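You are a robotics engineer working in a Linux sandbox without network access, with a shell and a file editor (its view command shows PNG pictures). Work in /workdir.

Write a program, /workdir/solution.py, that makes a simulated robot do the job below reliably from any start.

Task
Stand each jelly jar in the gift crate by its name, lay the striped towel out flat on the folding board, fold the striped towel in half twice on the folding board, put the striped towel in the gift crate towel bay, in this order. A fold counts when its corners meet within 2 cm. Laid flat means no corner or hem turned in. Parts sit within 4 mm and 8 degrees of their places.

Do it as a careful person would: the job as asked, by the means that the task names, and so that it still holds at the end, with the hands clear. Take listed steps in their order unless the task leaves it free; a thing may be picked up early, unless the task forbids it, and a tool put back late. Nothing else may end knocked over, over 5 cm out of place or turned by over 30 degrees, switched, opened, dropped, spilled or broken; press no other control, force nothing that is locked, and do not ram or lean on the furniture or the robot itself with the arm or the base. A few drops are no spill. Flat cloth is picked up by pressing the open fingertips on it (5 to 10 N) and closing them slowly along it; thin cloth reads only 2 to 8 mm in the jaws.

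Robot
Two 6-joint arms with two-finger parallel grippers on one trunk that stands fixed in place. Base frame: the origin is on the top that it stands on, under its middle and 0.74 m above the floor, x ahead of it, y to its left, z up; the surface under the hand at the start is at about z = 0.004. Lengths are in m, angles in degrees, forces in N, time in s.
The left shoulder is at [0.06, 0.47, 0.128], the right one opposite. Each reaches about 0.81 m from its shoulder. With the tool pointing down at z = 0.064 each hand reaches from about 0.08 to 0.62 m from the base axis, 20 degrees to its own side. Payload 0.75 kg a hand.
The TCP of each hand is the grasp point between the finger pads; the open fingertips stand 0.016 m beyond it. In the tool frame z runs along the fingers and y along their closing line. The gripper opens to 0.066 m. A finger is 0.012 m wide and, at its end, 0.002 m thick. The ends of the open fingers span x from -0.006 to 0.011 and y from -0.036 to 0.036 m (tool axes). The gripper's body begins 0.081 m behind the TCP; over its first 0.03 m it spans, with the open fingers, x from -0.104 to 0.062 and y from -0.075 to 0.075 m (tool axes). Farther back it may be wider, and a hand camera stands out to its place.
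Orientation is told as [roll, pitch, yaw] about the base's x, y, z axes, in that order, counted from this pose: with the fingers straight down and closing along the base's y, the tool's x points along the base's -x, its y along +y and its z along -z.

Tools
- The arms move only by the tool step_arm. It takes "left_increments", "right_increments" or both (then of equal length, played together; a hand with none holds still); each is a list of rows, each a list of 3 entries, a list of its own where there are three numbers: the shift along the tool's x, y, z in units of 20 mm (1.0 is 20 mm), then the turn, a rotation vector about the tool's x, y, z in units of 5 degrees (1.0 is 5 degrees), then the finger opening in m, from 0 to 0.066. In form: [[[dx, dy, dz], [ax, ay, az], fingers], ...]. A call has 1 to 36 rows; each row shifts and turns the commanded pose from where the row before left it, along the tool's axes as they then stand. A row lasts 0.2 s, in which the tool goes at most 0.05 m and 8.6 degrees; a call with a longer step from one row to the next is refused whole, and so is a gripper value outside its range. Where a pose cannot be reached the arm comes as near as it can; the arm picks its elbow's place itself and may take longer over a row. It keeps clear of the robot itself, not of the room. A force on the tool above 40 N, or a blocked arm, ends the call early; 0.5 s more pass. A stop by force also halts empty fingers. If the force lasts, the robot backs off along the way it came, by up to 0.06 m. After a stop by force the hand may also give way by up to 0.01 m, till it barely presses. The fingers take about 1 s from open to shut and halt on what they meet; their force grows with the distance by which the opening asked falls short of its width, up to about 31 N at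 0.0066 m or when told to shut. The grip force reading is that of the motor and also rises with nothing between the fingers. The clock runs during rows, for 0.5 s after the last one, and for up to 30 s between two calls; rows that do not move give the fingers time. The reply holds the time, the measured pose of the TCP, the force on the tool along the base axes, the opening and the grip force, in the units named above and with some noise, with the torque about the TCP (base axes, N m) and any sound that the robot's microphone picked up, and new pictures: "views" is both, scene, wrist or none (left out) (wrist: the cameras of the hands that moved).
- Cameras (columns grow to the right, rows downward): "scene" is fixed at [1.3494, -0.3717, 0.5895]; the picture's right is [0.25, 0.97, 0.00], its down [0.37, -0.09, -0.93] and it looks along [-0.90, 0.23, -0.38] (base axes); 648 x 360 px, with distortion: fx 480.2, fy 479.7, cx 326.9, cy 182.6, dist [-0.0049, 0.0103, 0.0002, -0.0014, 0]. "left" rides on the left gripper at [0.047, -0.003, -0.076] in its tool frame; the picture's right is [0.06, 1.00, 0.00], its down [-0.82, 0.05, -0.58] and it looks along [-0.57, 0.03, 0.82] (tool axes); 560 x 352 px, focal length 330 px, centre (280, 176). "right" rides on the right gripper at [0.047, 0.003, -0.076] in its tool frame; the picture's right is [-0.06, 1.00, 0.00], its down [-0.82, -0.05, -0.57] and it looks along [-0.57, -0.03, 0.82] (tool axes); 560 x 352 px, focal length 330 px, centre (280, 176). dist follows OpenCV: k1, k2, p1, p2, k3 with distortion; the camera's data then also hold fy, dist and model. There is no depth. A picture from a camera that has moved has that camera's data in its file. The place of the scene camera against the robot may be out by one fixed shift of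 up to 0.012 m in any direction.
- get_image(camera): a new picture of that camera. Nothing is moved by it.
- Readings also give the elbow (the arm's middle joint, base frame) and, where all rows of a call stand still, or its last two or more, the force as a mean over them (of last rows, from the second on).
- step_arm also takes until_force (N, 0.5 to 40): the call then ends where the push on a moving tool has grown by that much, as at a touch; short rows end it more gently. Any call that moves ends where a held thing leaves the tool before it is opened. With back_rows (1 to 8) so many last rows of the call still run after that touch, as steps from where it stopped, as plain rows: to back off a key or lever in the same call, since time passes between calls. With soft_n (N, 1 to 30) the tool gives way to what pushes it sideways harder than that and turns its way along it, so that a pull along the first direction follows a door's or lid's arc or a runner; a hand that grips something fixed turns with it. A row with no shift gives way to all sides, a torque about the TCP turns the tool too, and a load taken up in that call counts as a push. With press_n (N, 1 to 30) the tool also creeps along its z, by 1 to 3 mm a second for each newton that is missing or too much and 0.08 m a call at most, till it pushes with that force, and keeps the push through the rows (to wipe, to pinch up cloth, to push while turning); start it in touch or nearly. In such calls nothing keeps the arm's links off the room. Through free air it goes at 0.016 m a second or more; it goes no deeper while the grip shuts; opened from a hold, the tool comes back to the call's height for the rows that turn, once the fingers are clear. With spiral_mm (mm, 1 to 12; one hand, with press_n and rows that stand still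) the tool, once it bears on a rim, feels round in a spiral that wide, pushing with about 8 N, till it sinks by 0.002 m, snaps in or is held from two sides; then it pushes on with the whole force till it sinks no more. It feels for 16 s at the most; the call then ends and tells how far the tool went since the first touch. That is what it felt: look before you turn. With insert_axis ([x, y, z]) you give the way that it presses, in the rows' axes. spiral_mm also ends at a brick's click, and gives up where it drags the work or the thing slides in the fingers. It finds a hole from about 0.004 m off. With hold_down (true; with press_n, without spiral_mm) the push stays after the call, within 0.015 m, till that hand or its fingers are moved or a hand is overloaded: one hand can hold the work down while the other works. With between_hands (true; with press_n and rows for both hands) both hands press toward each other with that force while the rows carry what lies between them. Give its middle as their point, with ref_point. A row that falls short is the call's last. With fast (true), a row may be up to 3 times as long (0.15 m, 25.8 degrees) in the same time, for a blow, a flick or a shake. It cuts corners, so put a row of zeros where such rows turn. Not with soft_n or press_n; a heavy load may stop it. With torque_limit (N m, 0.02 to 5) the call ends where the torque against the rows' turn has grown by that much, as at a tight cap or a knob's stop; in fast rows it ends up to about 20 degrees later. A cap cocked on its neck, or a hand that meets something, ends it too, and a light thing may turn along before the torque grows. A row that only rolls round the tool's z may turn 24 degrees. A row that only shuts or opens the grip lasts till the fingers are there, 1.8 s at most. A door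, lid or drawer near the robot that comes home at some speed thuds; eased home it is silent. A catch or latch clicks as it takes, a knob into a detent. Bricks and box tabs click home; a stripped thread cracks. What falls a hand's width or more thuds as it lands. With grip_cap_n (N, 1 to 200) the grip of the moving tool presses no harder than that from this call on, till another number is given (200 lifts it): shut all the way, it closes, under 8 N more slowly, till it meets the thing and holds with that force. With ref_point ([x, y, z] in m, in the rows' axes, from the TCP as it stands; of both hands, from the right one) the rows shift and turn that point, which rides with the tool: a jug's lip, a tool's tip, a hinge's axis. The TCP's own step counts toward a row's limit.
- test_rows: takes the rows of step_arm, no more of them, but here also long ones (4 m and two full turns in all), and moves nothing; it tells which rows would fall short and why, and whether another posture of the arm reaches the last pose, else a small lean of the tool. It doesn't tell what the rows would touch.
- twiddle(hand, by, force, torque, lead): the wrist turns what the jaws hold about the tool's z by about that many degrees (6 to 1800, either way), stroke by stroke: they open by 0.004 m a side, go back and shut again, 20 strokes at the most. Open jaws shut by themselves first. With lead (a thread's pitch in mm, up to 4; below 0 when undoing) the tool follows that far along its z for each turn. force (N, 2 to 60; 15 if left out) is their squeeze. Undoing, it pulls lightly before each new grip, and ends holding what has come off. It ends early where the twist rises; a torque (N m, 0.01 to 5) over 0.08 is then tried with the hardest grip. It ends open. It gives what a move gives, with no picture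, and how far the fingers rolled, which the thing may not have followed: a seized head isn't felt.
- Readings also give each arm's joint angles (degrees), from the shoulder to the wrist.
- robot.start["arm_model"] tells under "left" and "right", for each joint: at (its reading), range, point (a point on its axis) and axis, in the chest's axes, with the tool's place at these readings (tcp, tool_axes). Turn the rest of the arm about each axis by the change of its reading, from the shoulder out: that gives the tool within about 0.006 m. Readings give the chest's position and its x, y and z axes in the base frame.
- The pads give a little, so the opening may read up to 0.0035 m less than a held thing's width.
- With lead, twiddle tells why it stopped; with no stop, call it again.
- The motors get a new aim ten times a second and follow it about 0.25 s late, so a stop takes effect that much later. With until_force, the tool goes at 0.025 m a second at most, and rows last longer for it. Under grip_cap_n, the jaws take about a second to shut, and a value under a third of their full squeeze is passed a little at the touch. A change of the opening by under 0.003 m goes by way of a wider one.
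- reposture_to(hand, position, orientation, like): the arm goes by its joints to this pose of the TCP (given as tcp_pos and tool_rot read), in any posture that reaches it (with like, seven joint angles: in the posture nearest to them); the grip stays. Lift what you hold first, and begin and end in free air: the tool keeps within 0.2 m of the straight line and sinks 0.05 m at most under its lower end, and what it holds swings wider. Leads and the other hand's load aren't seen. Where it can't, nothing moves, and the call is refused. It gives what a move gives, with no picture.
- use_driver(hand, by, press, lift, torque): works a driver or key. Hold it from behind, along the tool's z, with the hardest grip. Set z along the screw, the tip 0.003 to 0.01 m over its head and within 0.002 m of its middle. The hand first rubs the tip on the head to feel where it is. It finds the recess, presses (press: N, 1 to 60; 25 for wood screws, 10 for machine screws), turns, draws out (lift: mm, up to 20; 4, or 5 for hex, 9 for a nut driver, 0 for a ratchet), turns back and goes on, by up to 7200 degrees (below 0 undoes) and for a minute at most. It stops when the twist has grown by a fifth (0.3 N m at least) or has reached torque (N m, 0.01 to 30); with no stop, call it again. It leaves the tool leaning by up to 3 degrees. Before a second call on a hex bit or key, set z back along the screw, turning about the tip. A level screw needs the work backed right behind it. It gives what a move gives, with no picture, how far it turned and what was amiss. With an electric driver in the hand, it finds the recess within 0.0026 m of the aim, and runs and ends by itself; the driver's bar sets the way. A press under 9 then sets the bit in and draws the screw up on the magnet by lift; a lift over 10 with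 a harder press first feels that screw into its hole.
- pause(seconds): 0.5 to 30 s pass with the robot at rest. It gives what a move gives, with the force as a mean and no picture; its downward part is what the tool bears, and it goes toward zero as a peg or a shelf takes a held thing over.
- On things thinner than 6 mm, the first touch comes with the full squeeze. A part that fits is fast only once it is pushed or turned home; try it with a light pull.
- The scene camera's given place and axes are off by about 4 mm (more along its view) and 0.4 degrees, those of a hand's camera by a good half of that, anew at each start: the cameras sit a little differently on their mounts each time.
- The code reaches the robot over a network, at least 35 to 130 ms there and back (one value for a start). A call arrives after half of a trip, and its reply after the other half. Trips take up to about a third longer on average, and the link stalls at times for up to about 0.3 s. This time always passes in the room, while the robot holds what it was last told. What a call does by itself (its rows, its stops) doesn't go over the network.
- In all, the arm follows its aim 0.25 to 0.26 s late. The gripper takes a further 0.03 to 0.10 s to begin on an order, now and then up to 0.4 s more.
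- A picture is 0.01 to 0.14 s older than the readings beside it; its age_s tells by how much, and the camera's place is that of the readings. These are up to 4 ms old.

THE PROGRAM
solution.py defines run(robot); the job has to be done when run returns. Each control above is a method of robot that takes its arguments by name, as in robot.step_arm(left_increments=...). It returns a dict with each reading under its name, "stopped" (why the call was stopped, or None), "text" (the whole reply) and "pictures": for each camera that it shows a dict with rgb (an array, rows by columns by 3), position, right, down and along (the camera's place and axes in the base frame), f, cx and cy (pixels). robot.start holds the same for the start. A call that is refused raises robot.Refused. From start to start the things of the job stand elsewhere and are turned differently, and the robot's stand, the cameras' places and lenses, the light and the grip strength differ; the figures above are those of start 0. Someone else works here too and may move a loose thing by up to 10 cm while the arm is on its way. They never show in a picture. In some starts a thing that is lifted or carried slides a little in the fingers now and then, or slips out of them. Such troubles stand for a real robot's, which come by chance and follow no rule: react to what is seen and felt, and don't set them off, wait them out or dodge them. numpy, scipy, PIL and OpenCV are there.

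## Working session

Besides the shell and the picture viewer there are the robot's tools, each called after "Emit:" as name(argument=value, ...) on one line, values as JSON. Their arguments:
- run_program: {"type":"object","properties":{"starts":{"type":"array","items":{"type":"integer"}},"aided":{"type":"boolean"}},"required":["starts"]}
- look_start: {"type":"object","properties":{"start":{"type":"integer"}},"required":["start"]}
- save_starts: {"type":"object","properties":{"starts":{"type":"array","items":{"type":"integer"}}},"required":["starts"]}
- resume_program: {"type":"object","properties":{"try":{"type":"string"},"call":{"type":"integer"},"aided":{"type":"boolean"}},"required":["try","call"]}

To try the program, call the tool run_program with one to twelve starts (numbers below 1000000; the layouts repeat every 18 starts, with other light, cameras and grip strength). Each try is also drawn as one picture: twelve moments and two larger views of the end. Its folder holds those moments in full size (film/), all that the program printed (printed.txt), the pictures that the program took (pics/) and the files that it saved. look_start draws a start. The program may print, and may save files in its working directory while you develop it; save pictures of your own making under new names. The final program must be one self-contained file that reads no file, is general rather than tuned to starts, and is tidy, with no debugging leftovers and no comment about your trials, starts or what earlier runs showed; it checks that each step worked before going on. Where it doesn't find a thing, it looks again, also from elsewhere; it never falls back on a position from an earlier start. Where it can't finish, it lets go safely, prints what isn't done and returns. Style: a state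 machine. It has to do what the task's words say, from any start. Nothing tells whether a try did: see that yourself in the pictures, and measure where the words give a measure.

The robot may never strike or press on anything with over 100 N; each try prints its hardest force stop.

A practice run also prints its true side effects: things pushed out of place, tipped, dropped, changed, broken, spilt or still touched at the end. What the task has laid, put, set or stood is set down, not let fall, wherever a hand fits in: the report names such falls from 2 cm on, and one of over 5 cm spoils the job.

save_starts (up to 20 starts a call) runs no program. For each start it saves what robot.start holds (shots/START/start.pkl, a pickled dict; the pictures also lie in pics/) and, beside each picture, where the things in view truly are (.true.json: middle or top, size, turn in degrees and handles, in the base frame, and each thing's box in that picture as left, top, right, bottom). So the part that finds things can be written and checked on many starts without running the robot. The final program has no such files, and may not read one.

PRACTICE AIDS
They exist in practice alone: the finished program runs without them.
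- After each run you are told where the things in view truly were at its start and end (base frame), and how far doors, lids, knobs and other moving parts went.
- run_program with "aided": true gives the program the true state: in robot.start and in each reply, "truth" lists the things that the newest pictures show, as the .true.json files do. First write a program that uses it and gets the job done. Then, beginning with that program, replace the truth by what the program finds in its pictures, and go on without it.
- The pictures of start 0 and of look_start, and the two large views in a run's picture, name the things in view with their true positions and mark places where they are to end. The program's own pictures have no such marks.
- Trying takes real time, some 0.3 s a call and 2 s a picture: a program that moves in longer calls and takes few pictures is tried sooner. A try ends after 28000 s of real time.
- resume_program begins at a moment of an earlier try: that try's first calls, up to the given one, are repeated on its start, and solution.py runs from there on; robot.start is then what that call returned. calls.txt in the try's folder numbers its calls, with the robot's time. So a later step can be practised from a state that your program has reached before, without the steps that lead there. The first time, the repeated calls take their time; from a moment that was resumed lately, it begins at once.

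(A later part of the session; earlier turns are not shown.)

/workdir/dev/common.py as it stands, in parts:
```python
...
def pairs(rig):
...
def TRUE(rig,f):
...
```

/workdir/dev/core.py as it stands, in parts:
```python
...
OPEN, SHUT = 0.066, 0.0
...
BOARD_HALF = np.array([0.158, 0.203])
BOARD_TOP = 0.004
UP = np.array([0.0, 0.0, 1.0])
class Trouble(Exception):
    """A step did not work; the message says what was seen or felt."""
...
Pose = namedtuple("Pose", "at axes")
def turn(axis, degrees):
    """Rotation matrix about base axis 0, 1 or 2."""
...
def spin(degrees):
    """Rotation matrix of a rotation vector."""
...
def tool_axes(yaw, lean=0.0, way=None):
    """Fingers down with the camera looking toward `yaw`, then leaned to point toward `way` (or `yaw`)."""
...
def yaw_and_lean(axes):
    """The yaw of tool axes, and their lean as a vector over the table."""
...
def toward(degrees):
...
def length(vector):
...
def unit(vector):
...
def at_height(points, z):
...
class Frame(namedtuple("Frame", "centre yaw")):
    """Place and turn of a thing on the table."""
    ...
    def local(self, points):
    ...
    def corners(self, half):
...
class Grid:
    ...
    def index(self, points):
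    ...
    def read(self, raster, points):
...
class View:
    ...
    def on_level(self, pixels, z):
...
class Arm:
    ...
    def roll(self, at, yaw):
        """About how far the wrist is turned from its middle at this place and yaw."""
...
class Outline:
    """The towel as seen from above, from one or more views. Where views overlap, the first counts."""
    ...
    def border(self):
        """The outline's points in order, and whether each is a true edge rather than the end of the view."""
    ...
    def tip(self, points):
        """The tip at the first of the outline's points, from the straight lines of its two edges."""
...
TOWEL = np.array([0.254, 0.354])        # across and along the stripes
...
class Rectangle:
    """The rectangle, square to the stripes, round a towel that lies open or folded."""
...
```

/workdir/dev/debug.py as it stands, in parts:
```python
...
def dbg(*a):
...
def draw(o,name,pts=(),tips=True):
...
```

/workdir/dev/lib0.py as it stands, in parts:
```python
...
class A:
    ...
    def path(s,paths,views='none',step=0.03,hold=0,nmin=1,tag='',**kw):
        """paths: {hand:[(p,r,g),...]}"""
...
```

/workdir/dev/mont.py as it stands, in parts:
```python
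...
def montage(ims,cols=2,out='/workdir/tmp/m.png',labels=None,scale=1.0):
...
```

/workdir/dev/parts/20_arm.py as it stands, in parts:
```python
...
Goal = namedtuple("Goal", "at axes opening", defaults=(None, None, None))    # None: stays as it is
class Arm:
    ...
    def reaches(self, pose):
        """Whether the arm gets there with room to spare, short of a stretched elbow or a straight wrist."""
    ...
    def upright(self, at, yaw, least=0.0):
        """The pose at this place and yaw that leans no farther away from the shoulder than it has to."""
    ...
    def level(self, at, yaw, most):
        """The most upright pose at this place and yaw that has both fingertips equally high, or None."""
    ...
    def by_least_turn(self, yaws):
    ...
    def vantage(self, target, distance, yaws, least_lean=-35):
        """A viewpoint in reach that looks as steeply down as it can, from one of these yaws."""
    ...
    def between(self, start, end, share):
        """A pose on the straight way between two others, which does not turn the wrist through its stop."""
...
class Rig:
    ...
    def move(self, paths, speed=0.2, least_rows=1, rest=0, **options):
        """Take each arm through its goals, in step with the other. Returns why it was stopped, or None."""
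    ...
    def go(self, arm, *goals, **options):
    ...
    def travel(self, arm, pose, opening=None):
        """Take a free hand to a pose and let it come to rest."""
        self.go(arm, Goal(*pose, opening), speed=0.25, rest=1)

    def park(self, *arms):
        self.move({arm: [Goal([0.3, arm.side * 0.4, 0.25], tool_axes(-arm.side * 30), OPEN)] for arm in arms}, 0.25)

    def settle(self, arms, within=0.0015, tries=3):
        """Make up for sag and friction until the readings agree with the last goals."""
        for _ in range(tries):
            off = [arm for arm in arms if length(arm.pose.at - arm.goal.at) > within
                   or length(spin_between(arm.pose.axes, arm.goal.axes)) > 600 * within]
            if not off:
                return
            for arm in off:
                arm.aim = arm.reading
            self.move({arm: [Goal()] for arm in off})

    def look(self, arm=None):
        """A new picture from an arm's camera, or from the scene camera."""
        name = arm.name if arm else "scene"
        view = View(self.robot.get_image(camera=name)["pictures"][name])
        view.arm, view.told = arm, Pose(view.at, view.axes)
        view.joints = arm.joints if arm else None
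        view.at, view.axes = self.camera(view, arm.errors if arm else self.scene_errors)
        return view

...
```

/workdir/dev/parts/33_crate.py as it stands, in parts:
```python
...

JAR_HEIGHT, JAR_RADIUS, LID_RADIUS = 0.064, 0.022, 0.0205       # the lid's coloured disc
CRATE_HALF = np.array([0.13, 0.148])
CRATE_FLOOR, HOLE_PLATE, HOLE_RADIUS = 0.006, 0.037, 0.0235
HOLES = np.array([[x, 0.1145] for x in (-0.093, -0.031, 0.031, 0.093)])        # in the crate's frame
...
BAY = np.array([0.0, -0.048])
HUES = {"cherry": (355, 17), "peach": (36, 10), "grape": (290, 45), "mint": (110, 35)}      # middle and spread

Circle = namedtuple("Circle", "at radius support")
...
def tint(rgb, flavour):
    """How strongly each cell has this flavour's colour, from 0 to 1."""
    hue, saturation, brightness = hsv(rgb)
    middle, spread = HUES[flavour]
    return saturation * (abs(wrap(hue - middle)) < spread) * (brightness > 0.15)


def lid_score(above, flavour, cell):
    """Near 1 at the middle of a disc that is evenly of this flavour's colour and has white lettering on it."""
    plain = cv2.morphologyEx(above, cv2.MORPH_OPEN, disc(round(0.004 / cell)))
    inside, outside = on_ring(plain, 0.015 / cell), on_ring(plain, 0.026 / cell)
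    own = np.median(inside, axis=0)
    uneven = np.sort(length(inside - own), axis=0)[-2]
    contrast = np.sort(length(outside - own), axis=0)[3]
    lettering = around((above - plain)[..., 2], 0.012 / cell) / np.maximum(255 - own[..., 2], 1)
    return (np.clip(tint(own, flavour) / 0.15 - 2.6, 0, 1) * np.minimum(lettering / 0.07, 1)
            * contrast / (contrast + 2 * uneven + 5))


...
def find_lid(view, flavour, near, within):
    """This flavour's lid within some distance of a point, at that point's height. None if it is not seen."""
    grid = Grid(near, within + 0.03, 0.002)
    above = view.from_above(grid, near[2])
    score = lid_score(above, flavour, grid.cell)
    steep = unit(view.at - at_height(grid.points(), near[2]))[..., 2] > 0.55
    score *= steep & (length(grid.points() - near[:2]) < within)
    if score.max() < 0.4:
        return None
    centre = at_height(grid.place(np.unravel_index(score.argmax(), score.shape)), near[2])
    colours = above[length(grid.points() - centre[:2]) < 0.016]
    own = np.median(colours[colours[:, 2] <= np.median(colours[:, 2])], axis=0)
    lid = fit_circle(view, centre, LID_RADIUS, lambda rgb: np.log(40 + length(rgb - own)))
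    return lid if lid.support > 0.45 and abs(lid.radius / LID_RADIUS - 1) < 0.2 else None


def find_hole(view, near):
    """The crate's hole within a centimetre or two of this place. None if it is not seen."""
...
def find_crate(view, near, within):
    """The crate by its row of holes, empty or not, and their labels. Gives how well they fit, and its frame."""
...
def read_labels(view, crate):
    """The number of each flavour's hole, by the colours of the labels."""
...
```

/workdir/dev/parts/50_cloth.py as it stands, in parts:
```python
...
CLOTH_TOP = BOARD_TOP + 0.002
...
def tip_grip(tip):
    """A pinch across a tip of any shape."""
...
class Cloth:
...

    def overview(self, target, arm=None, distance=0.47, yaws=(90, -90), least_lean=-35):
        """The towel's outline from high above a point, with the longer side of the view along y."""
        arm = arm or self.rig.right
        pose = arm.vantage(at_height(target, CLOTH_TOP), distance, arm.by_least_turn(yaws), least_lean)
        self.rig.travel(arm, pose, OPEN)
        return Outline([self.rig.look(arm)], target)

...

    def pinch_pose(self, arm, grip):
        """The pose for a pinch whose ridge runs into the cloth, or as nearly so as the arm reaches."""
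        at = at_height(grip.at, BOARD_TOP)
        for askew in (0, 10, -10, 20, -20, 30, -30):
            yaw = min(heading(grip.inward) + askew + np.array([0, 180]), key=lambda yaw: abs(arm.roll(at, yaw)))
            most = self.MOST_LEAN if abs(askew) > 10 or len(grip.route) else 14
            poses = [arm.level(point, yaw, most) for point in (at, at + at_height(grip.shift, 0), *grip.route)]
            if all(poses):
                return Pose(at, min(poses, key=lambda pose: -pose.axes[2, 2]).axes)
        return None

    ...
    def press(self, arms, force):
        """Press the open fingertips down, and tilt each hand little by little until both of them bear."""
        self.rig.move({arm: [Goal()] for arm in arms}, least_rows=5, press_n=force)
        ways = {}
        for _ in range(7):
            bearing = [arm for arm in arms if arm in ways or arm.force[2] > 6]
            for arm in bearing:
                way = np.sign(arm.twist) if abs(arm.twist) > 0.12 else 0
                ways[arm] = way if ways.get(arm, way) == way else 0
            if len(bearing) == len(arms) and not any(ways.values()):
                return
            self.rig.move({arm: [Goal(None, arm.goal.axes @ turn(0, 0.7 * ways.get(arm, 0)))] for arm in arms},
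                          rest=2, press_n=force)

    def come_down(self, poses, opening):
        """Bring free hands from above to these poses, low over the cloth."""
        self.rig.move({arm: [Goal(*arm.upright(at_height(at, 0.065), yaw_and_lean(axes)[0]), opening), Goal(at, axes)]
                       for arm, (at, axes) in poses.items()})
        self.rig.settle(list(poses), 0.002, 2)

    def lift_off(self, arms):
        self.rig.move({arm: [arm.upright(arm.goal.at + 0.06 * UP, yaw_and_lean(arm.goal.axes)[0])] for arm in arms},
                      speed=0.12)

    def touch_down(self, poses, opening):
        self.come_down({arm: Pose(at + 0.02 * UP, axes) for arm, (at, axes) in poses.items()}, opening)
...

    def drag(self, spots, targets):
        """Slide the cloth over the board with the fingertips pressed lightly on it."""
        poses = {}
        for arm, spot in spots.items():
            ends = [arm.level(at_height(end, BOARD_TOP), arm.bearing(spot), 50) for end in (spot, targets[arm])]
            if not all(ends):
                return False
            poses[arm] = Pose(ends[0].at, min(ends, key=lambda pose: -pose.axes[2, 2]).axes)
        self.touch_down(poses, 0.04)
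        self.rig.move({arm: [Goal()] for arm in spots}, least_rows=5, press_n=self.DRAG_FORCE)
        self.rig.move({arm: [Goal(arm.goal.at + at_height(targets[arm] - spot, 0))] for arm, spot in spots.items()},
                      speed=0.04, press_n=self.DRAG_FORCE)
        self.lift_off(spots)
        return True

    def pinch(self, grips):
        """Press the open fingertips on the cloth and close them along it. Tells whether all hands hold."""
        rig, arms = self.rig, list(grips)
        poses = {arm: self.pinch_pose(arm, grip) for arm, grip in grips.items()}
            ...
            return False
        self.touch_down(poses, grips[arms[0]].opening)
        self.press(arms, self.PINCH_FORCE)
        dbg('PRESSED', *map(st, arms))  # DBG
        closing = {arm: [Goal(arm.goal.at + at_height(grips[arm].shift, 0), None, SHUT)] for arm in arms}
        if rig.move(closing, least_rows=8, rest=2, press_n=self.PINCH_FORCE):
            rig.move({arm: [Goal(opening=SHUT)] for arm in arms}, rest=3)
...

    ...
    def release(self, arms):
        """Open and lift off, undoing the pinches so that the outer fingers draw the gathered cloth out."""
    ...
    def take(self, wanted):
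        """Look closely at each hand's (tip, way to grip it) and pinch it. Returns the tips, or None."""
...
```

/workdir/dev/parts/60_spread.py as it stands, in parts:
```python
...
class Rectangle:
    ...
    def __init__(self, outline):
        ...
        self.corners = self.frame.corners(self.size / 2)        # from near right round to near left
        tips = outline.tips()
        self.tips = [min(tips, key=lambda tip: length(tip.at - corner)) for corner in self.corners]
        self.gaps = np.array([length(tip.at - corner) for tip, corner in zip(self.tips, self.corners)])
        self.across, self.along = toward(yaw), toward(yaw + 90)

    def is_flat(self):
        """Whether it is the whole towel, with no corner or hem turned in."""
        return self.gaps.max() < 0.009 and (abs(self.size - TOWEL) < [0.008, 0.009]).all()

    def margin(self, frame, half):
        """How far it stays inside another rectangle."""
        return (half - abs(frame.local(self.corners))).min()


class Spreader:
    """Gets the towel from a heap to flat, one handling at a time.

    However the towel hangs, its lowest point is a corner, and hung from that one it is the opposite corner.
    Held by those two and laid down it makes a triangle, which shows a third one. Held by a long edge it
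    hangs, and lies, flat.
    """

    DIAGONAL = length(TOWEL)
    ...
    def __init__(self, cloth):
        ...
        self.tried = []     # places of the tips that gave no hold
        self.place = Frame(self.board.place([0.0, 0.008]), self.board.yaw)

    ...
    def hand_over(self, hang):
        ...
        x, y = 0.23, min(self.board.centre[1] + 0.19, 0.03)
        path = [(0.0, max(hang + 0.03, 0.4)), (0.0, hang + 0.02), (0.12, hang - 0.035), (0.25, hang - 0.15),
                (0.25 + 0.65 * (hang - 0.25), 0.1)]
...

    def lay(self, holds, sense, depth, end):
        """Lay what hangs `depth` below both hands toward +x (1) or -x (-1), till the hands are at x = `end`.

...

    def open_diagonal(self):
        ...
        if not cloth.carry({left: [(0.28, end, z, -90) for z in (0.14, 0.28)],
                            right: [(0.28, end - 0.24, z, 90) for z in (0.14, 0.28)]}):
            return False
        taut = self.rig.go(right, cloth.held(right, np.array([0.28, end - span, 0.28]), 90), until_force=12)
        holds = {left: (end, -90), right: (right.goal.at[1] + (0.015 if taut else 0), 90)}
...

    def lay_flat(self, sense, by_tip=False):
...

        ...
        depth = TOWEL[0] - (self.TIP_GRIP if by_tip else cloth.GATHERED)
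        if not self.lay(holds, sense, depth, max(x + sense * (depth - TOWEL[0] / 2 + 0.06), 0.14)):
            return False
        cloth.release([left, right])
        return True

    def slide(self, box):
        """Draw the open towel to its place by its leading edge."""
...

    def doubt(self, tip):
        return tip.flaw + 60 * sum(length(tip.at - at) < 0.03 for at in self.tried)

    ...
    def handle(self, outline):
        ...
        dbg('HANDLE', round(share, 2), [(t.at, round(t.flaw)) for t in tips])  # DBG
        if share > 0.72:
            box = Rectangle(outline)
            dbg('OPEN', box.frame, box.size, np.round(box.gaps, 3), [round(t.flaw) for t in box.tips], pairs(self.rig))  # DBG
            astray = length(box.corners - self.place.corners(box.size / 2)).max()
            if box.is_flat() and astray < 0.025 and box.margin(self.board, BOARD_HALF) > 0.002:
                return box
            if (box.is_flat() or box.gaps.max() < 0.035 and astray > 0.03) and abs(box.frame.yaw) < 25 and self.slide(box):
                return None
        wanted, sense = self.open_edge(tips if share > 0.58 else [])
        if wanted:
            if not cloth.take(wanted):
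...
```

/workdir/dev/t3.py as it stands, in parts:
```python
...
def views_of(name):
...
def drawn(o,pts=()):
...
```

```bash
cd /workdir/dev; cat > f1.py <<'EOF'
from t3 import *
import os
rows=[];ims=[];lab=[]
for d in sorted(glob.glob('/workdir/runs/0[12][0129]_start*')):
    r,s=os.path.basename(d).split('_start')
    if int(r) not in(12,20,21) or not os.path.exists(d+'/dump.pkl'): continue
    for i,w in enumerate(views_of('%s_%s'%(r,s))):
        t=w.rec['truth'].get('striped towel')
        if w.arm and w.rec['where'].startswith('overview') and t and t['lies_open']>=0.9:
            o=Outline([w],np.array(t['centre'][:2]),0.26); b=Rectangle(o); P,ok=o.border(); Q=b.frame.local(P)
            dent=(b.size/2-abs(Q)).min(axis=1); k=dent.argmax(); C=np.array(t['own_corners']); E=length(C-np.roll(C,1,0))*1e3
            print(r,s,i,'open %.2f top %d'%(t['lies_open'],t['top_z']*1e3),'E',E.round(),'| share %.3f'%(o.area/TOWEL.prod()),(b.size*1e3).round(),'gaps',(b.gaps*1e3).round(),'dent %.0f'%(dent[k]*1e3),'' if ok.all() else 'CUT')
            if t['lies_open']>=0.93: ims.append(drawn(o)[110:-110,40:-40]); lab.append('%s %s %d %.2f'%(r,s,i,t['lies_open']))
montage(ims[:20],5,labels=lab,scale=0.6)
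EOF
python f1.py
```

```text
020 2 19 open 0.90 top 25 E [317. 246. 346. 247.] | share 0.908 [249. 347.] gaps [24.  7. 15. 16.] dent 18 
020 2 20 open 0.98 top 18 E [350. 250. 339. 245.] | share 0.974 [252. 351.] gaps [ 8.  8. 10.  6.] dent 8 
020 2 21 open 0.99 top 18 E [354. 251. 336. 248.] | share 0.981 [254. 350.] gaps [6. 3. 9. 8.] dent 8 
020 2 28 open 0.91 top 21 E [355. 256. 348. 192.] | share 0.918 [248. 353.] gaps [ 4. 20. 13.  5.] dent 23 CUT
020 2 29 open 0.91 top 21 E [355. 256. 348. 192.] | share 0.921 [248. 353.] gaps [ 4. 20. 13.  5.] dent 24 
020 2 42 open 0.93 top 27 E [357. 254. 326. 251.] | share 0.927 [246. 354.] gaps [ 3.  9. 21.  3.] dent 22 CUT
020 2 43 open 0.93 top 27 E [357. 254. 326. 251.] | share 0.927 [246. 354.] gaps [ 3.  9. 21.  3.] dent 23 
020 3 29 open 0.94 top 29 E [348. 251. 337. 246.] | share 0.939 [248. 351.] gaps [ 8.  8. 10.  5.] dent 20 CUT
020 3 36 open 0.90 top 24 E [348. 250. 348. 188.] | share 0.907 [243. 352.] gaps [27.  3.  2.  9.] dent 22 
020 3 43 open 0.93 top 27 E [356. 252. 328. 250.] | share 0.918 [245. 352.] gaps [ 5.  9. 17.  1.] dent 23 CUT
020 3 44 open 0.93 top 27 E [356. 252. 328. 250.] | share 0.919 [245. 352.] gaps [ 5.  9. 17.  1.] dent 20 
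020 3 50 open 0.93 top 29 E [332. 251. 350. 253.] | share 0.920 [244. 351.] gaps [15.  2.  2.  9.] dent 18 
020 5 42 open 0.98 top 22 E [334. 249. 347. 245.] | share 0.950 [251. 344.] gaps [4. 5. 4. 5.] dent 17 CUT
020 5 43 open 0.98 top 22 E [334. 249. 347. 245.] | share 0.948 [251. 344.] gaps [4. 5. 5. 5.] dent 19 
020 5 50 open 0.97 top 19 E [351. 248. 325. 248.] | share 0.949 [251. 351.] gaps [ 4. 23.  5.  2.] dent 25 CUT
020 5 51 open 0.97 top 19 E [351. 248. 325. 248.] | share 0.964 [251. 351.] gaps [ 4. 22.  5.  2.] dent 16 CUT
020 6 40 open 0.95 top 29 E [348. 249. 339. 255.] | share 0.946 [249. 347.] gaps [2. 5. 6. 7.] dent 32 
020 7 27 open 0.91 top 25 E [339. 244. 341. 201.] | share 0.872 [246. 351.] gaps [15.  9. 22. 22.] dent 35 CUT
020 7 28 open 0.91 top 25 E [339. 244. 341. 201.] | share 0.885 [246. 350.] gaps [14.  7. 22. 21.] dent 30 CUT
020 7 29 open 0.98 top 25 E [337. 242. 341. 230.] | share 0.974 [252. 350.] gaps [ 5.  8. 21. 11.] dent 12 
020 7 42 open 0.91 top 27 E [321. 228. 338. 226.] | share 0.900 [242. 352.] gaps [26. 17. 12.  5.] dent 26 CUT
020 7 43 open 0.91 top 27 E [321. 228. 338. 226.] | share 0.904 [242. 352.] gaps [24. 15. 13.  5.] dent 18 
021 16 0 open 0.96 top 18 E [347. 240. 355. 246.] | share 0.953 [241. 356.] gaps [5. 1. 5. 6.] dent 5 CUT
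021 16 1 open 0.99 top 17 E [350. 242. 355. 249.] | share 0.968 [248. 354.] gaps [8. 2. 4. 2.] dent 14 CUT
021 16 17 open 0.91 top 19 E [344. 217. 355. 238.] | share 0.888 [234. 355.] gaps [15.  6.  4.  9.] dent 23 CUT
```

View /workdir/tmp/m.png

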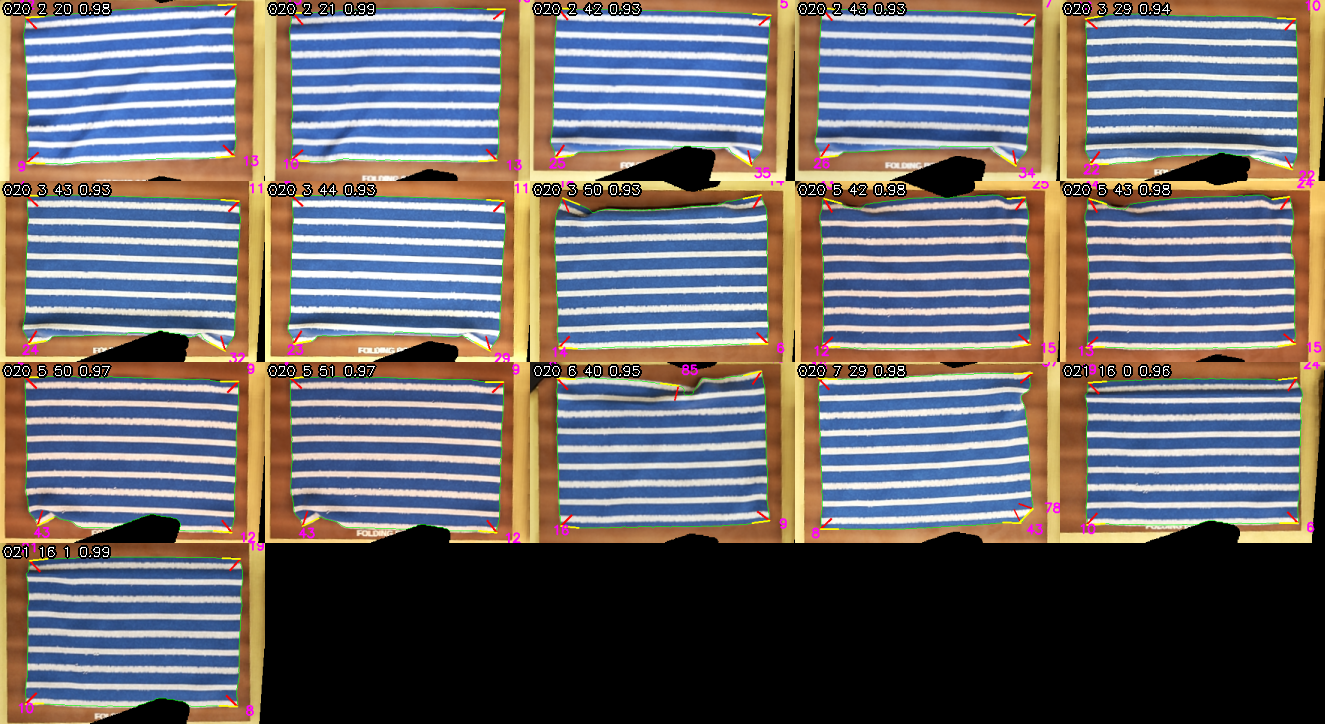

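```bash
cd /workdir/dev; cp -r parts parts_old2; grep -h '^board' ../runs/020*/dbg.txt | sed 's/.*)) //' ; python - <<'EOF'
import re
def sub(f,a,b,n=1):
    s=open('parts/'+f).read(); assert s.count(a)>=1,(f,a); open('parts/'+f,'w').write(s.replace(a,b) if n==0 else s.replace(a,b,n))
# ---- arm
sub('20_arm.py','''        """Take a free hand to a pose and let it come to rest."""
        self.go(arm, Goal(*pose, opening), speed=0.25, rest=1)
''','''        """Take a free hand to a pose, in an arc round its shoulder, and let it come to rest."""
        at, axes = arm.between(arm.goal, pose, 0.5)
        first, half, last = (length(point[:2] - arm.shoulder[:2]) for point in (arm.goal.at, at, pose.at))
        outward = max(min(first, last, 0.25) - half, 0) * toward(arm.bearing(at))
        self.go(arm, Goal(at + at_height(outward, 0), axes), Goal(*pose, opening), speed=0.25, rest=1)
''')
sub('20_arm.py','''    def look(self, arm=None):''','''    def close_in(self, paths, speed=0.08):
        """Go through goals that all lead one way, making up on each leg for the lag that the last one showed."""
        for leg in zip(*paths.values()):
            self.move({arm: [goal] for arm, goal in zip(paths, leg)}, speed)
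            for arm in paths:
                arm.aim = arm.reading

    def look(self, arm=None):''')
# ---- crate
sub('33_crate.py','0.064, 0.022, 0.0205 ','0.064, 0.022, 0.0197 ')
sub('33_crate.py','''HUES = {"cherry": (355, 17), "peach": (36, 10), "grape": (290, 45), "mint": (110, 35)}      # middle and spread
''','''# Each flavour's hue, the spread of that, and the saturation that tells its lid from wood and table.
HUES = {"cherry": (355, 17, 0.5), "peach": (36, 10, 0.54), "grape": (290, 45, 0.35), "mint": (110, 35, 0.4)}
''')
sub('33_crate.py','middle, spread = HUES[flavour]','middle, spread, _ = HUES[flavour]')
sub('33_crate.py','np.clip(tint(own, flavour) / 0.15 - 2.6, 0, 1)','np.clip(1 + (tint(own, flavour) - HUES[flavour][2]) / 0.15, 0, 1)')
sub('33_crate.py','if score.max() < 0.4:','if score.max() < 0.3:')
EOF
cat > parts/36_jars.py <<'EOF'
# ---------------------------------------------------------------- standing the jars in the crate

class Jars:
    """Takes each jar by its lid and stands it in the hole with its name."""

    GRIP_DEPTH = 0.020          # of the fingertips under the top of the lid
    CARRY_HEIGHT = 0.082        # of a jar's foot, clear of the other jars
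    OPENING = 0.062
    # Outlines of the open fingers and of the gripper's body, from the fingertips in tool axes.
    FINGERS = np.array([[x, y, -0.01] for x in (-0.008, 0.012) for y in (-0.04, -0.03, 0.03, 0.04)])
    BODY = np.array([[x, y, z] for x in np.linspace(-0.104, 0.062, 9) for y in np.linspace(-0.075, 0.075, 7)
                     for z in (-0.097, -0.127)])

    def __init__(self, rig, board):
        self.rig, self.board = rig, board
        self.crate, self.holes = None, {}       # the crate's frame; flavour -> number of its hole
        self.to_do = list(HUES)
        self.places = {}                        # flavour -> top of the lid, as last seen
        self.lost = []                          # places where a jar was and is no more
        self.foot, self.stem = None, None       # the held jar's foot from the fingertips, and its axis, in tool axes

    def look_down(self, arm, target, yaws, distance=0.42):
        pose = arm.vantage(at_height(target, 0.05), distance, yaws)
        self.rig.make_way(arm)
        self.rig.travel(arm, pose, OPEN)
        return self.rig.look(arm)

    def note(self, view):
        """Keep the places of the lids that this view shows clearly."""
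        middle = at_height(view.on_level(view.middle, JAR_HEIGHT), JAR_HEIGHT)
        for flavour in self.to_do:
            lid = find_lid(view, flavour, middle, 0.3)
            if lid and lid.support > 0.85 and 0.9 < lid.radius / LID_RADIUS < 1.15:
                self.places[flavour] = lid.at

    def survey_crate(self):
        """Find the crate beside the board, read its labels and see which jars stand by theirs."""
        left = self.rig.left
        for spot in ([0.03, 0.44], [0.03, 0.56], [-0.07, 0.44], [0.03, 0.32]):
            target = self.crate.place([0, 0.06]) if self.crate else self.board.place(spot)
            view = self.look_down(left, target, (0, -30, 30))
            fit, self.crate = find_crate(view, target, 0.13)
            if fit > 0.25:
                self.note(view)
                view = self.look_down(left, self.crate.place([0, 0.1]), (self.crate.yaw,), 0.3)
                fit, self.crate = find_crate(view, self.crate.place([0, 0.1]), 0.03)
            dbg('CRATE', fit, self.crate)  # DBG
            if fit > 0.25:
                self.holes = read_labels(view, self.crate)
                self.to_do = [flavour for flavour in HUES if not self.stands(view, flavour)]
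                return
            self.crate = None
        raise Trouble("the crate is nowhere to be seen")

    def stands(self, view, flavour):
        """Whether the view shows this jar standing in its hole."""
        seat = at_height(self.crate.place(HOLES[self.holes[flavour]]), CRATE_FLOOR + JAR_HEIGHT)
        lid = find_lid(view, flavour, seat, 0.02)
        dbg('STANDS', flavour, lid and (lid.at - seat, lid.radius / LID_RADIUS), TRUE(self.rig, flavour))  # DBG
        return bool(lid) and length(lid.at - seat) < 0.012 and abs(lid.radius / LID_RADIUS - 1) < 0.09

    def search(self):
        """Look from one place after another until every jar that is still to do has been seen."""
        left, right = self.rig.arms
        beside = self.crate.centre[1] + 0.2
        lookouts = [(arm, at, arm.bearing(at) + np.array([0, 30, -30, 60])) for at in self.lost
                    for arm in [left if at[1] > -0.03 else right]]
        lookouts += [(left, (0.12, 0.25), (-90, -45)), (left, (0.1, 0.08), (-90,)), (left, (0.27, beside), (30, 60, 0)),
                     (left, (0.0, 0.22), (-120, -90)), (right, (0.08, -0.1), (90,)), (left, (0.2, 0.12), (-45,)),
                     (left, (0.18, 0.36), (-20, 20)), (left, (0.25, 0.66), (60, 30)), (left, (-0.1, 0.15), (-135, -100)),
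                     (right, (-0.03, -0.1), (130, 100)), (right, self.board.centre, (90, 45))]
        self.lost = []
        for arm, target, yaws in lookouts:
            if set(self.to_do) <= set(self.places):
                return
            self.note(self.look_down(arm, target, yaws))

    def clearance(self, arm, pose, flavour):
        """How much room the open hand has in this pose, at its tightest."""
        fingers, body = ((pose.at + points @ pose.axes.T)[:, :2] for points in (self.FINGERS, self.BODY))
        gaps = [length(fingers - at[:2]).min() - JAR_RADIUS for other, at in self.places.items() if other != flavour]
        if (abs(self.crate.local(pose.at)) > CRATE_HALF).any():
            gaps.append((abs(self.crate.local(fingers)) - CRATE_HALF).max(axis=1).min())
        return min(*gaps, length(body).min() - 0.022, length(body - arm.shoulder[:2]).min() - 0.06)

    def grasps(self, flavour):
        """The ways to take a jar, as (cost, flavour, arm, pose). Cheap: upright, with the left hand, with room to spare."""
        at = self.places[flavour] - self.GRIP_DEPTH * UP
        for arm in self.rig.arms:
            for roll in range(-160, 161, 10):
                for lean in (0, 15, -15, 30, -30, 45):
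                    pose = Pose(at, tool_axes(arm.bearing(at) + roll, lean))
                    room = self.clearance(arm, pose, flavour)
                    if room > -0.004 and arm.reaches(pose) and arm.reaches(Pose(at + 0.085 * UP, pose.axes)):
                        direct = arm is self.rig.left and lean == 0
                        cost = abs(roll - 45 * arm.side) / 400 + abs(lean) / 60 - direct + 2 * (room < 0)
                        yield cost - 100 * min(room, 0.012), flavour, arm, pose
                        break

    def see_lid(self, view, flavour, near, within):
        """The top of a lid, as far from the camera as its size tells. None if it is not seen."""
        lid = find_lid(view, flavour, near, within)
        return lid and view.at + (lid.at - view.at) * LID_RADIUS / lid.radius

    def approach(self, flavour, arm, pose):
        """Close in on the jar under the camera's eye. Tells whether it is still there, with room for the fingers."""
        rig, top = self.rig, self.places.pop(flavour)
        rig.make_way(arm)
        rig.travel(arm, Pose(pose.at - 0.08 * pose.axes[:, 2], pose.axes), self.OPENING)
        rig.settle([arm], 0.003, 1)
        for within in (0.02, 0.008):
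            view = rig.look(arm)
            seen = self.see_lid(view, flavour, top, 0.04)
            dbg('LID', flavour, seen, TRUE(rig, flavour))  # DBG
            if seen is None:
                self.lost.append(top)
                return False
            for other in set(self.to_do) - {flavour}:
                lid = find_lid(view, other, top, 0.09)
                if lid and lid.support > 0.85:
                    self.places[other] = lid.at
            self.places[flavour], grasp = seen, Pose(seen - self.GRIP_DEPTH * UP, pose.axes)
            if length(seen - top) > within or self.clearance(arm, grasp, flavour) < -0.006:
                return False
            top = seen
            rig.go(arm, Goal(grasp.at - 0.032 * pose.axes[:, 2]), speed=0.1)
            rig.settle([arm], 0.002, 1)
        return True

    def pick(self, flavour, arm):
        """Grip the jar under the hand and lift it. Tells whether it is in the hand."""
        rig, top = self.rig, self.places.pop(flavour)
        if not rig.go(arm, Goal(top - self.GRIP_DEPTH * UP), speed=0.04, until_force=14):
            rig.settle([arm], 0.002, 1)
            rig.go(arm, Goal(opening=SHUT), rest=2)
        self.foot, self.stem = (top - JAR_HEIGHT * UP - arm.pose.at) @ arm.pose.axes, UP @ arm.pose.axes
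        if self.holds(arm):
            self.carry(arm, at_height(top, self.CARRY_HEIGHT), speed=0.1)
        return self.holds(arm)

    @staticmethod
    def holds(arm):
        return arm.opening == SHUT and abs(arm.width - 2 * JAR_RADIUS) < 0.006

    def holding(self, arm, foot, yaw=None):
        """The pose in which the held jar stands upright with its foot at this place."""
        axes = arm.goal.axes if yaw is None else turn(2, yaw - yaw_and_lean(arm.goal.axes)[0]) @ arm.goal.axes
        axes = spin(np.degrees(np.cross(axes @ self.stem, UP))) @ axes
        return Pose(foot - axes @ self.foot, axes)

    def carry(self, arm, foot, **options):
        return self.rig.go(arm, self.holding(arm, foot), **options)

    def foot_at(self, arm):
        return arm.pose.at + arm.pose.axes @ self.foot

    def look_at_held(self, arm, flavour):
        """Correct the held jar's place in the hand from a new picture, and return the picture."""
        view = self.rig.look(arm)
        stem = JAR_HEIGHT * arm.pose.axes @ self.stem
        top = self.see_lid(view, flavour, self.foot_at(arm) + stem, 0.02)
        dbg('HELD', flavour, top is not None and top - stem, self.foot_at(arm), TRUE(self.rig, flavour))  # DBG
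        if top is not None:
            self.foot = (top - stem - arm.pose.at) @ arm.pose.axes
        return view

    def let_go(self, arm):
        self.rig.go(arm, Goal(opening=self.OPENING - 0.004), rest=1)
        back = arm.goal.at - 0.035 * arm.goal.axes[:, 2]
        self.rig.go(arm, Goal(back), Goal(at_height(back, max(back[2], 0.125))), speed=0.12)

    def bring(self, arm, end, yaw):
        """Carry the held jar in an arc round the shoulder to above a place, turning the hand to this yaw."""
        start, shoulder = self.foot_at(arm)[:2], arm.shoulder[:2]
        first = arm.bearing(start), length(start - shoulder), arm.roll(start, yaw_and_lean(arm.goal.axes)[0])
        last = arm.bearing(end), length(end[:2] - shoulder), arm.roll(end, yaw)
        self.rig.go(arm, *(self.holding(arm, at_height(shoulder + reach * toward(bearing), self.CARRY_HEIGHT), bearing + roll)
                           for bearing, reach, roll in np.linspace(first, last, 4)[1:]))
        return self.holds(arm)

    def set_aside(self, flavour, arm):
        """Stand the held jar on a free spot of the board, where the left hand can take it upright."""
        spots = at_height(self.board.place([[-0.07, 0.16], [-0.13, 0.1], [-0.02, 0.13]]), BOARD_TOP)
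        at = max(spots, key=lambda spot: min([0.08] + [length((spot - top)[:2]) for top in self.places.values()]))
        self.carry(arm, at_height(self.foot_at(arm), self.CARRY_HEIGHT), speed=0.1)
        if self.bring(arm, at, arm.bearing(at)):
            self.look_at_held(arm, flavour)
            self.rig.close_in({arm: [self.holding(arm, at + z * UP) for z in (0.03, 0.012)]})
            self.carry(arm, at - 0.003 * UP, speed=0.025, until_force=8)
            self.places[flavour] = at + JAR_HEIGHT * UP

    def insert(self, flavour):
        """Lower the jar that the left hand holds into its hole. Tells whether it went down to the floor."""
        rig, arm = self.rig, self.rig.left
        place = HOLES[self.holes[flavour]]
        for aside in ([-0.002, -0.08], [-0.012, -0.1]):
            if not self.bring(arm, self.crate.place(place + aside), self.crate.yaw):
                return False
            hole = find_hole(self.look_at_held(arm, flavour), self.crate.place(place))
            dbg('HOLE', hole, self.crate.place(place))  # DBG
            if hole:
                break
        else:
            return False
        for _ in range(3):
            self.carry(arm, at_height(hole.at, self.CARRY_HEIGHT), speed=0.15)
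            rig.close_in({arm: [self.holding(arm, hole.at + z * UP) for z in (0.032, 0.024, 0.018)]})
            self.look_at_held(arm, flavour)
            rig.close_in({arm: [self.holding(arm, hole.at + z * UP) for z in (0.012, 0.007)]})
            dbg('ABOVE', self.foot_at(arm) - hole.at)  # DBG
            self.carry(arm, at_height(hole.at, CRATE_FLOOR - 0.002), speed=0.025, until_force=10)
            if CRATE_FLOOR + 0.005 < self.foot_at(arm)[2] < HOLE_PLATE - 0.008:
                rig.go(arm, Goal(), least_rows=6, press_n=5, insert_axis=(-UP @ arm.aim.axes).tolist())
            self.look_at_held(arm, flavour)
            dbg('DOWN', self.foot_at(arm) - at_height(hole.at, 0))  # DBG
            if not self.holds(arm) or self.foot_at(arm)[2] < CRATE_FLOOR + 0.012:
                return self.holds(arm)
        return False

    def move_one(self):
        """Take the jar that is easiest to take to its hole, or to the board if it can only be taken askew."""
        grasps = [grasp for flavour in self.to_do if flavour in self.places for grasp in self.grasps(flavour)]
        if not grasps:
            raise Trouble("no jar of " + ", ".join(self.to_do) + " is seen standing in reach")
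        _, flavour, arm, pose = min(grasps, key=lambda grasp: grasp[0])
        dbg('GRASP', flavour, arm.name, yaw_and_lean(pose.axes), self.places)  # DBG
        if not self.approach(flavour, arm, pose):
            return
        inserted = self.pick(flavour, arm) and arm is self.rig.left and pose.axes[2, 2] < -0.99 and self.insert(flavour)
        if self.holds(arm) and not inserted:
            self.set_aside(flavour, arm)
        self.let_go(arm)
        if inserted:
            self.places[flavour] = self.foot_at(arm)[:2]
            self.to_do.remove(flavour)
        elif flavour not in self.places:
            self.lost.append(arm.goal.at)
EOF
```

```text
[141, 95, 74, 94, 89, 117, 57]
[155, 115, 89, 104, 98, 126, 72]
[127, 130, 86, 108, 98, 123, 68]
[160, 130, 86, 102, 91, 131, 73]
[160, 122, 83, 98, 63, 84, 89]
[160, 120, 85, 102, 98, 132, 62]
[145, 107, 70, 94, 86, 119, 63]
[160, 129, 84, 101, 93, 108, 67]
[136, 116, 70, 94, 90, 99, 64]
[125, 99, 64, 87, 71, 105, 64]
[139, 119, 81, 95, 86, 118, 55]
[143, 131, 75, 104, 89, 113, 75]
```

```bash
cd /workdir/dev; cat > ed.py <<'EOF'
def sub(f,a,b,n=1):
    f='/workdir/dev/parts/'+f; s=open(f).read(); assert s.count(a)>=1,(f,a); open(f,'w').write(s.replace(a,b) if n==0 else s.replace(a,b,n))
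def swap(f,start,end,new):
    """replace from `start` up to (not including) `end`"""
    f='/workdir/dev/parts/'+f; s=open(f).read(); i=s.index(start); j=s.index(end,i+1) if end else len(s); open(f,'w').write(s[:i]+new+s[j:])
EOF
python - <<'EOF'
from ed import *
swap('36_jars.py','        inserted = self.pick(',None,'''        direct = self.pick(flavour, arm) and arm is self.rig.left and pose.axes[2, 2] < -0.99
        inserted = direct and self.insert(flavour)
        if self.holds(arm) and not inserted:
            self.set_aside(flavour, arm)
        self.let_go(arm)
        if inserted and self.stands(self.rig.look(arm), flavour):
            self.to_do.remove(flavour)
            return
        if flavour not in self.places:
            self.lost.append(arm.goal.at)
        if direct:
            self.survey_crate()
''')
swap('20_arm.py','    def park(self','    def settle(','''    def park(self, arm):
        self.travel(arm, Pose(np.array([0.3, arm.side * 0.4, 0.25]), tool_axes(-arm.side * 30)), OPEN)

    def make_way(self, arm):
        """Park the other arm, unless it is over on its own side already."""
        other = self.other(arm)
        if other.side * other.goal.at[1] < 0.3:
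            self.park(other)

''')
# ---- cloth
swap('50_cloth.py','    def overview(','    def pinch_pose(','''    def view(self, target, arm, distance, yaws, least_lean=-35):
        pose = arm.vantage(at_height(target, CLOTH_TOP), distance, arm.by_least_turn(yaws), least_lean)
        self.rig.travel(arm, pose, OPEN)
        return self.rig.look(arm)

    def overview(self, target, arm=None, distance=0.47, yaws=(90, -90), least_lean=-35):
        """The towel's outline from high above a point, with the longer side of the view along y."""
        return Outline([self.view(target, arm or self.rig.right, distance, yaws, least_lean)], target)

    def find(self, likely):
        """The towel's whole outline, looked for where it is likely to lie and then all over its side of the table."""
        right = self.rig.right
        self.rig.make_way(right)
        for target in (likely, *self.board.place([[0, 0], [0.05, -0.3], [-0.05, 0.15], [0.05, -0.45], [-0.12, -0.2]])):
            views = []
            for _ in range(3):
                beside = self.board.local(target)[1] < -0.17
                views.append(self.view(target, right, *((0.36, (0, 45, -45, 90)) if beside else (0.47, (90, -90)))))
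                outline = Outline(views, target)
                if outline.area < 0.004:
                    break
                points, true_edge = outline.border()
                if true_edge.all():
                    return outline
                middle = (points.min(axis=0) + points.max(axis=0)) / 2
                target = middle + 0.05 * unit(points[~true_edge][np.sum(~true_edge) // 2] - middle)
            else:
                return outline
        raise Trouble("the towel is nowhere to be seen")

''')
swap('50_cloth.py','    def come_down(','    def lift_off(','''    def come_down(self, poses, opening, heights=(0.028, 0.016, 0.007)):
        """Bring free hands from above to the last of these heights over their poses."""
        self.rig.move({arm: [Goal(*arm.upright(at_height(at, 0.07), yaw_and_lean(axes)[0]), opening)]
                       for arm, (at, axes) in poses.items()})
        self.rig.close_in({arm: [Goal(at + height * UP, axes) for height in heights] for arm, (at, axes) in poses.items()}, 0.15)

''')
swap('50_cloth.py','    def touch_down(','    def pinch(','''    def drag(self, spots, targets):
        """Slide the cloth over the board with the shut fingertips pressed lightly on it."""
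        poses = {}
        for arm, spot in spots.items():
            ends = [arm.level(at_height(end, BOARD_TOP), arm.bearing(spot), 50) for end in (spot, targets[arm])]
            if not all(ends):
                return False
            poses[arm] = Pose(ends[0].at, min(ends, key=lambda pose: -pose.axes[2, 2]).axes)
        self.come_down(poses, 0.008)
        self.rig.move({arm: [Goal()] for arm in spots}, least_rows=4, press_n=self.DRAG_FORCE)
        self.rig.move({arm: [Goal(at_height(targets[arm], arm.goal.at[2]))] for arm in spots}, speed=0.05,
                      press_n=self.DRAG_FORCE)
        dbg('DRAGGED', *(arm.pose.at - at_height(targets[arm], 0) for arm in spots))  # DBG
        self.lift_off(spots)
        return True

''')
sub('50_cloth.py','def pinch(self, grips):','def pinch(self, grips, force=PINCH_FORCE):')
sub('50_cloth.py','self.touch_down(poses, grips[arms[0]].opening)','self.come_down(poses, grips[arms[0]].opening)')
sub('50_cloth.py','self.press(arms, self.PINCH_FORCE)','self.press(arms, force)')
sub('50_cloth.py','rest=2, press_n=self.PINCH_FORCE)','rest=2, press_n=force)')
sub('50_cloth.py',"dbg('PRESSED', *map(st, arms))","dbg('PRESSED', *map(st, arms), *((arm.pose.at - poses[arm].at)[:2] for arm in arms))")
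# ---- spreader
swap('60_spread.py','        tips = outline.tips()\n        self.tips','    def margin(','''        self.across, self.along = toward(yaw), toward(yaw + 90)
        tips = outline.tips()
        self.tips = [min(tips, key=lambda tip: length(tip.at - corner)) for corner in self.corners]
        self.gaps = np.array([length(tip.at - corner) for tip, corner in zip(self.tips, self.corners)])
        points, true_edge = outline.border()
        self.border = self.frame.local(points)
        self.dents = (self.size / 2 - abs(self.border)).min(axis=1)
        self.share, self.whole = outline.area / TOWEL.prod(), true_edge.mean() > 0.97

    def is_flat(self):
        """Whether it is the whole towel, with no corner or hem turned in."""
        return (self.whole and self.share > 0.955 and max(self.gaps.max(), self.dents.max()) < 0.012
                and (abs(self.size - TOWEL) < 0.01).all())

    def worse_side(self):
        """1 if the far long edge is the more turned in, -1 if the near one."""
        return np.sign(self.border[self.dents.argmax(), 0])

''')
sub('60_spread.py','''        self.place = Frame(''','''        self.draws = 0      # since it was last laid down
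        self.place = Frame(''')
swap('60_spread.py','        path = [(0.0, max(hang','    def lay(','''        run = 0.27 + 0.65 * (hang - 0.25)
        path = [(0.0, max(hang + 0.03, 0.4)), (0.0, hang + 0.02), (0.12, hang - 0.035), (0.25, hang - 0.15), (run, 0.08)]
        if cloth.carry({right: [(x, y - gone, z, 90) for gone, z in path]}):
            self.rig.go(right, Goal(None, tool_axes(yaw_and_lean(right.goal.axes)[0], 25, 90)))
            expected = np.array([x, y - 0.07])
            for _ in range(2):
                tips = cloth.overview(expected, left, 0.28, (-90,), -10).tips()
                tips = [tip for tip in tips if length(tip.at - expected) < 0.13 and tip.inward[1] < -0.3
                        and tip.at[1] > y - run + 0.17 and cloth.pinch_pose(left, tip_grip(tip))]
                if tips and cloth.take({left: (max(tips, key=lambda tip: tip.at[1] - tip.flaw / 4000), tip_grip)}):
                    return cloth.holds(right)
        return False

''')
sub('60_spread.py','''                            right: [(0.28, end - 0.24, z, 90) for z in (0.14, 0.28)]}):
            return False
''','''                            right: [(0.28, end - 0.21, z, 90) for z in (0.14, 0.28)]}):
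            return False
        cloth.carry({right: [(0.28, end - 0.25, 0.28, 90)]}, 0.1)
''')
sub('60_spread.py','depth - TOWEL[0] / 2 + 0.06), 0.14)):','depth - TOWEL[0] / 2 + 0.085), 0.135)):')
sub('60_spread.py','''        cloth.release([left, right])
        return True
''','''        cloth.release([left, right])
        self.draws = 0
        return True
''')
swap('60_spread.py','    def slide(','    def doubt(','''    def draw(self, box, side, beyond):
        """Draw the open towel by the corners of one long edge, and them apart, to so far beyond its place."""
        left, right = self.rig.arms
        tips = dict(zip((right, left), (box.tips[1], box.tips[2]) if side > 0 else (box.tips[0], box.tips[3])))
        spots = {arm: box.frame.local(tip.at) - [side * 0.018, arm.side * 0.02] for arm, tip in tips.items()}
        end = side * (box.size[0] / 2 + beyond - 0.012)
        targets = {arm: self.place.place([end, spot[1] + arm.side * 0.012]) for arm, spot in spots.items()}
        nearest = np.array([0.125, -np.inf])     # to the pole
        self.draws += 1
        return self.cloth.drag({arm: box.frame.place(spot) for arm, spot in spots.items()},
                               {arm: np.maximum(target, nearest) for arm, target in targets.items()})

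    def smooth(self, box):
        """Take a turned-in edge out past the board's rim, which combs it open as the towel is drawn back."""
        astray = self.place.local(box.frame.centre)[0]
        if box.is_flat() or abs(astray) > 0.035 and box.worse_side() * astray > 0:
            return self.draw(box, -np.sign(astray), 0.0)
        return self.draw(box, box.worse_side(), 0.065)

''')
swap('60_spread.py','        if share > 0.72:','        wanted, sense = self.open_edge','''        if share > 0.72:
            box = Rectangle(outline)
            dbg('OPEN', box.frame, box.size, np.round(box.gaps, 3), 'dent %.3f' % box.dents.max(), box.worse_side(), box.whole, pairs(self.rig))  # DBG
            astray = length(box.corners - self.place.corners(box.size / 2)).max()
            if box.is_flat() and astray < 0.03 and box.margin(self.board, BOARD_HALF) > 0.002:
                return box
            nearly = share > 0.82 and box.gaps.max() < 0.04 and self.draws < 3
            if (nearly or box.is_flat() and self.draws < 6) and abs(box.frame.yaw) < 25 and self.smooth(box):
                return None
''')
EOF
sed -n '/def handle/,$p' parts/60_spread.py
```

```text
    def handle(self, outline):
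        """Do the most useful thing to the towel as it lies. Returns its rectangle if it is flat on the board already."""
        cloth, (left, right) = self.cloth, self.rig.arms
        tips, share = outline.tips(), outline.area / TOWEL.prod()
        dbg('HANDLE', round(share, 2), [(t.at, round(t.flaw)) for t in tips])  # DBG
        if share > 0.72:
            box = Rectangle(outline)
            dbg('OPEN', box.frame, box.size, np.round(box.gaps, 3), 'dent %.3f' % box.dents.max(), box.worse_side(), box.whole, pairs(self.rig))  # DBG
            astray = length(box.corners - self.place.corners(box.size / 2)).max()
            if box.is_flat() and astray < 0.03 and box.margin(self.board, BOARD_HALF) > 0.002:
                return box
            nearly = share > 0.82 and box.gaps.max() < 0.04 and self.draws < 3
            if (nearly or box.is_flat() and self.draws < 6) and abs(box.frame.yaw) < 25 and self.smooth(box):
                return None
        wanted, sense = self.open_edge(tips if share > 0.58 else [])
        if wanted:
            if not cloth.take(wanted):
                self.tried += [tip.at for tip, _ in wanted.values()]
            elif not self.lay_flat(sense):
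                cloth.put_down([left, right])
            return None
        tips = [tip for tip in tips if cloth.pinch_pose(right, tip_grip(tip))]
        if not tips:
            raise Trouble("no corner of the towel is in reach")
        middle = outline.points.mean(axis=0)
        hang = self.hang(min(tips, key=lambda tip: self.doubt(tip) - 500 * length(tip.at - middle)))
        dbg('HANG', hang)  # DBG
        if hang and not (self.hand_over(hang) and self.open_diagonal()):
            cloth.put_down([left, right])
        return None
```

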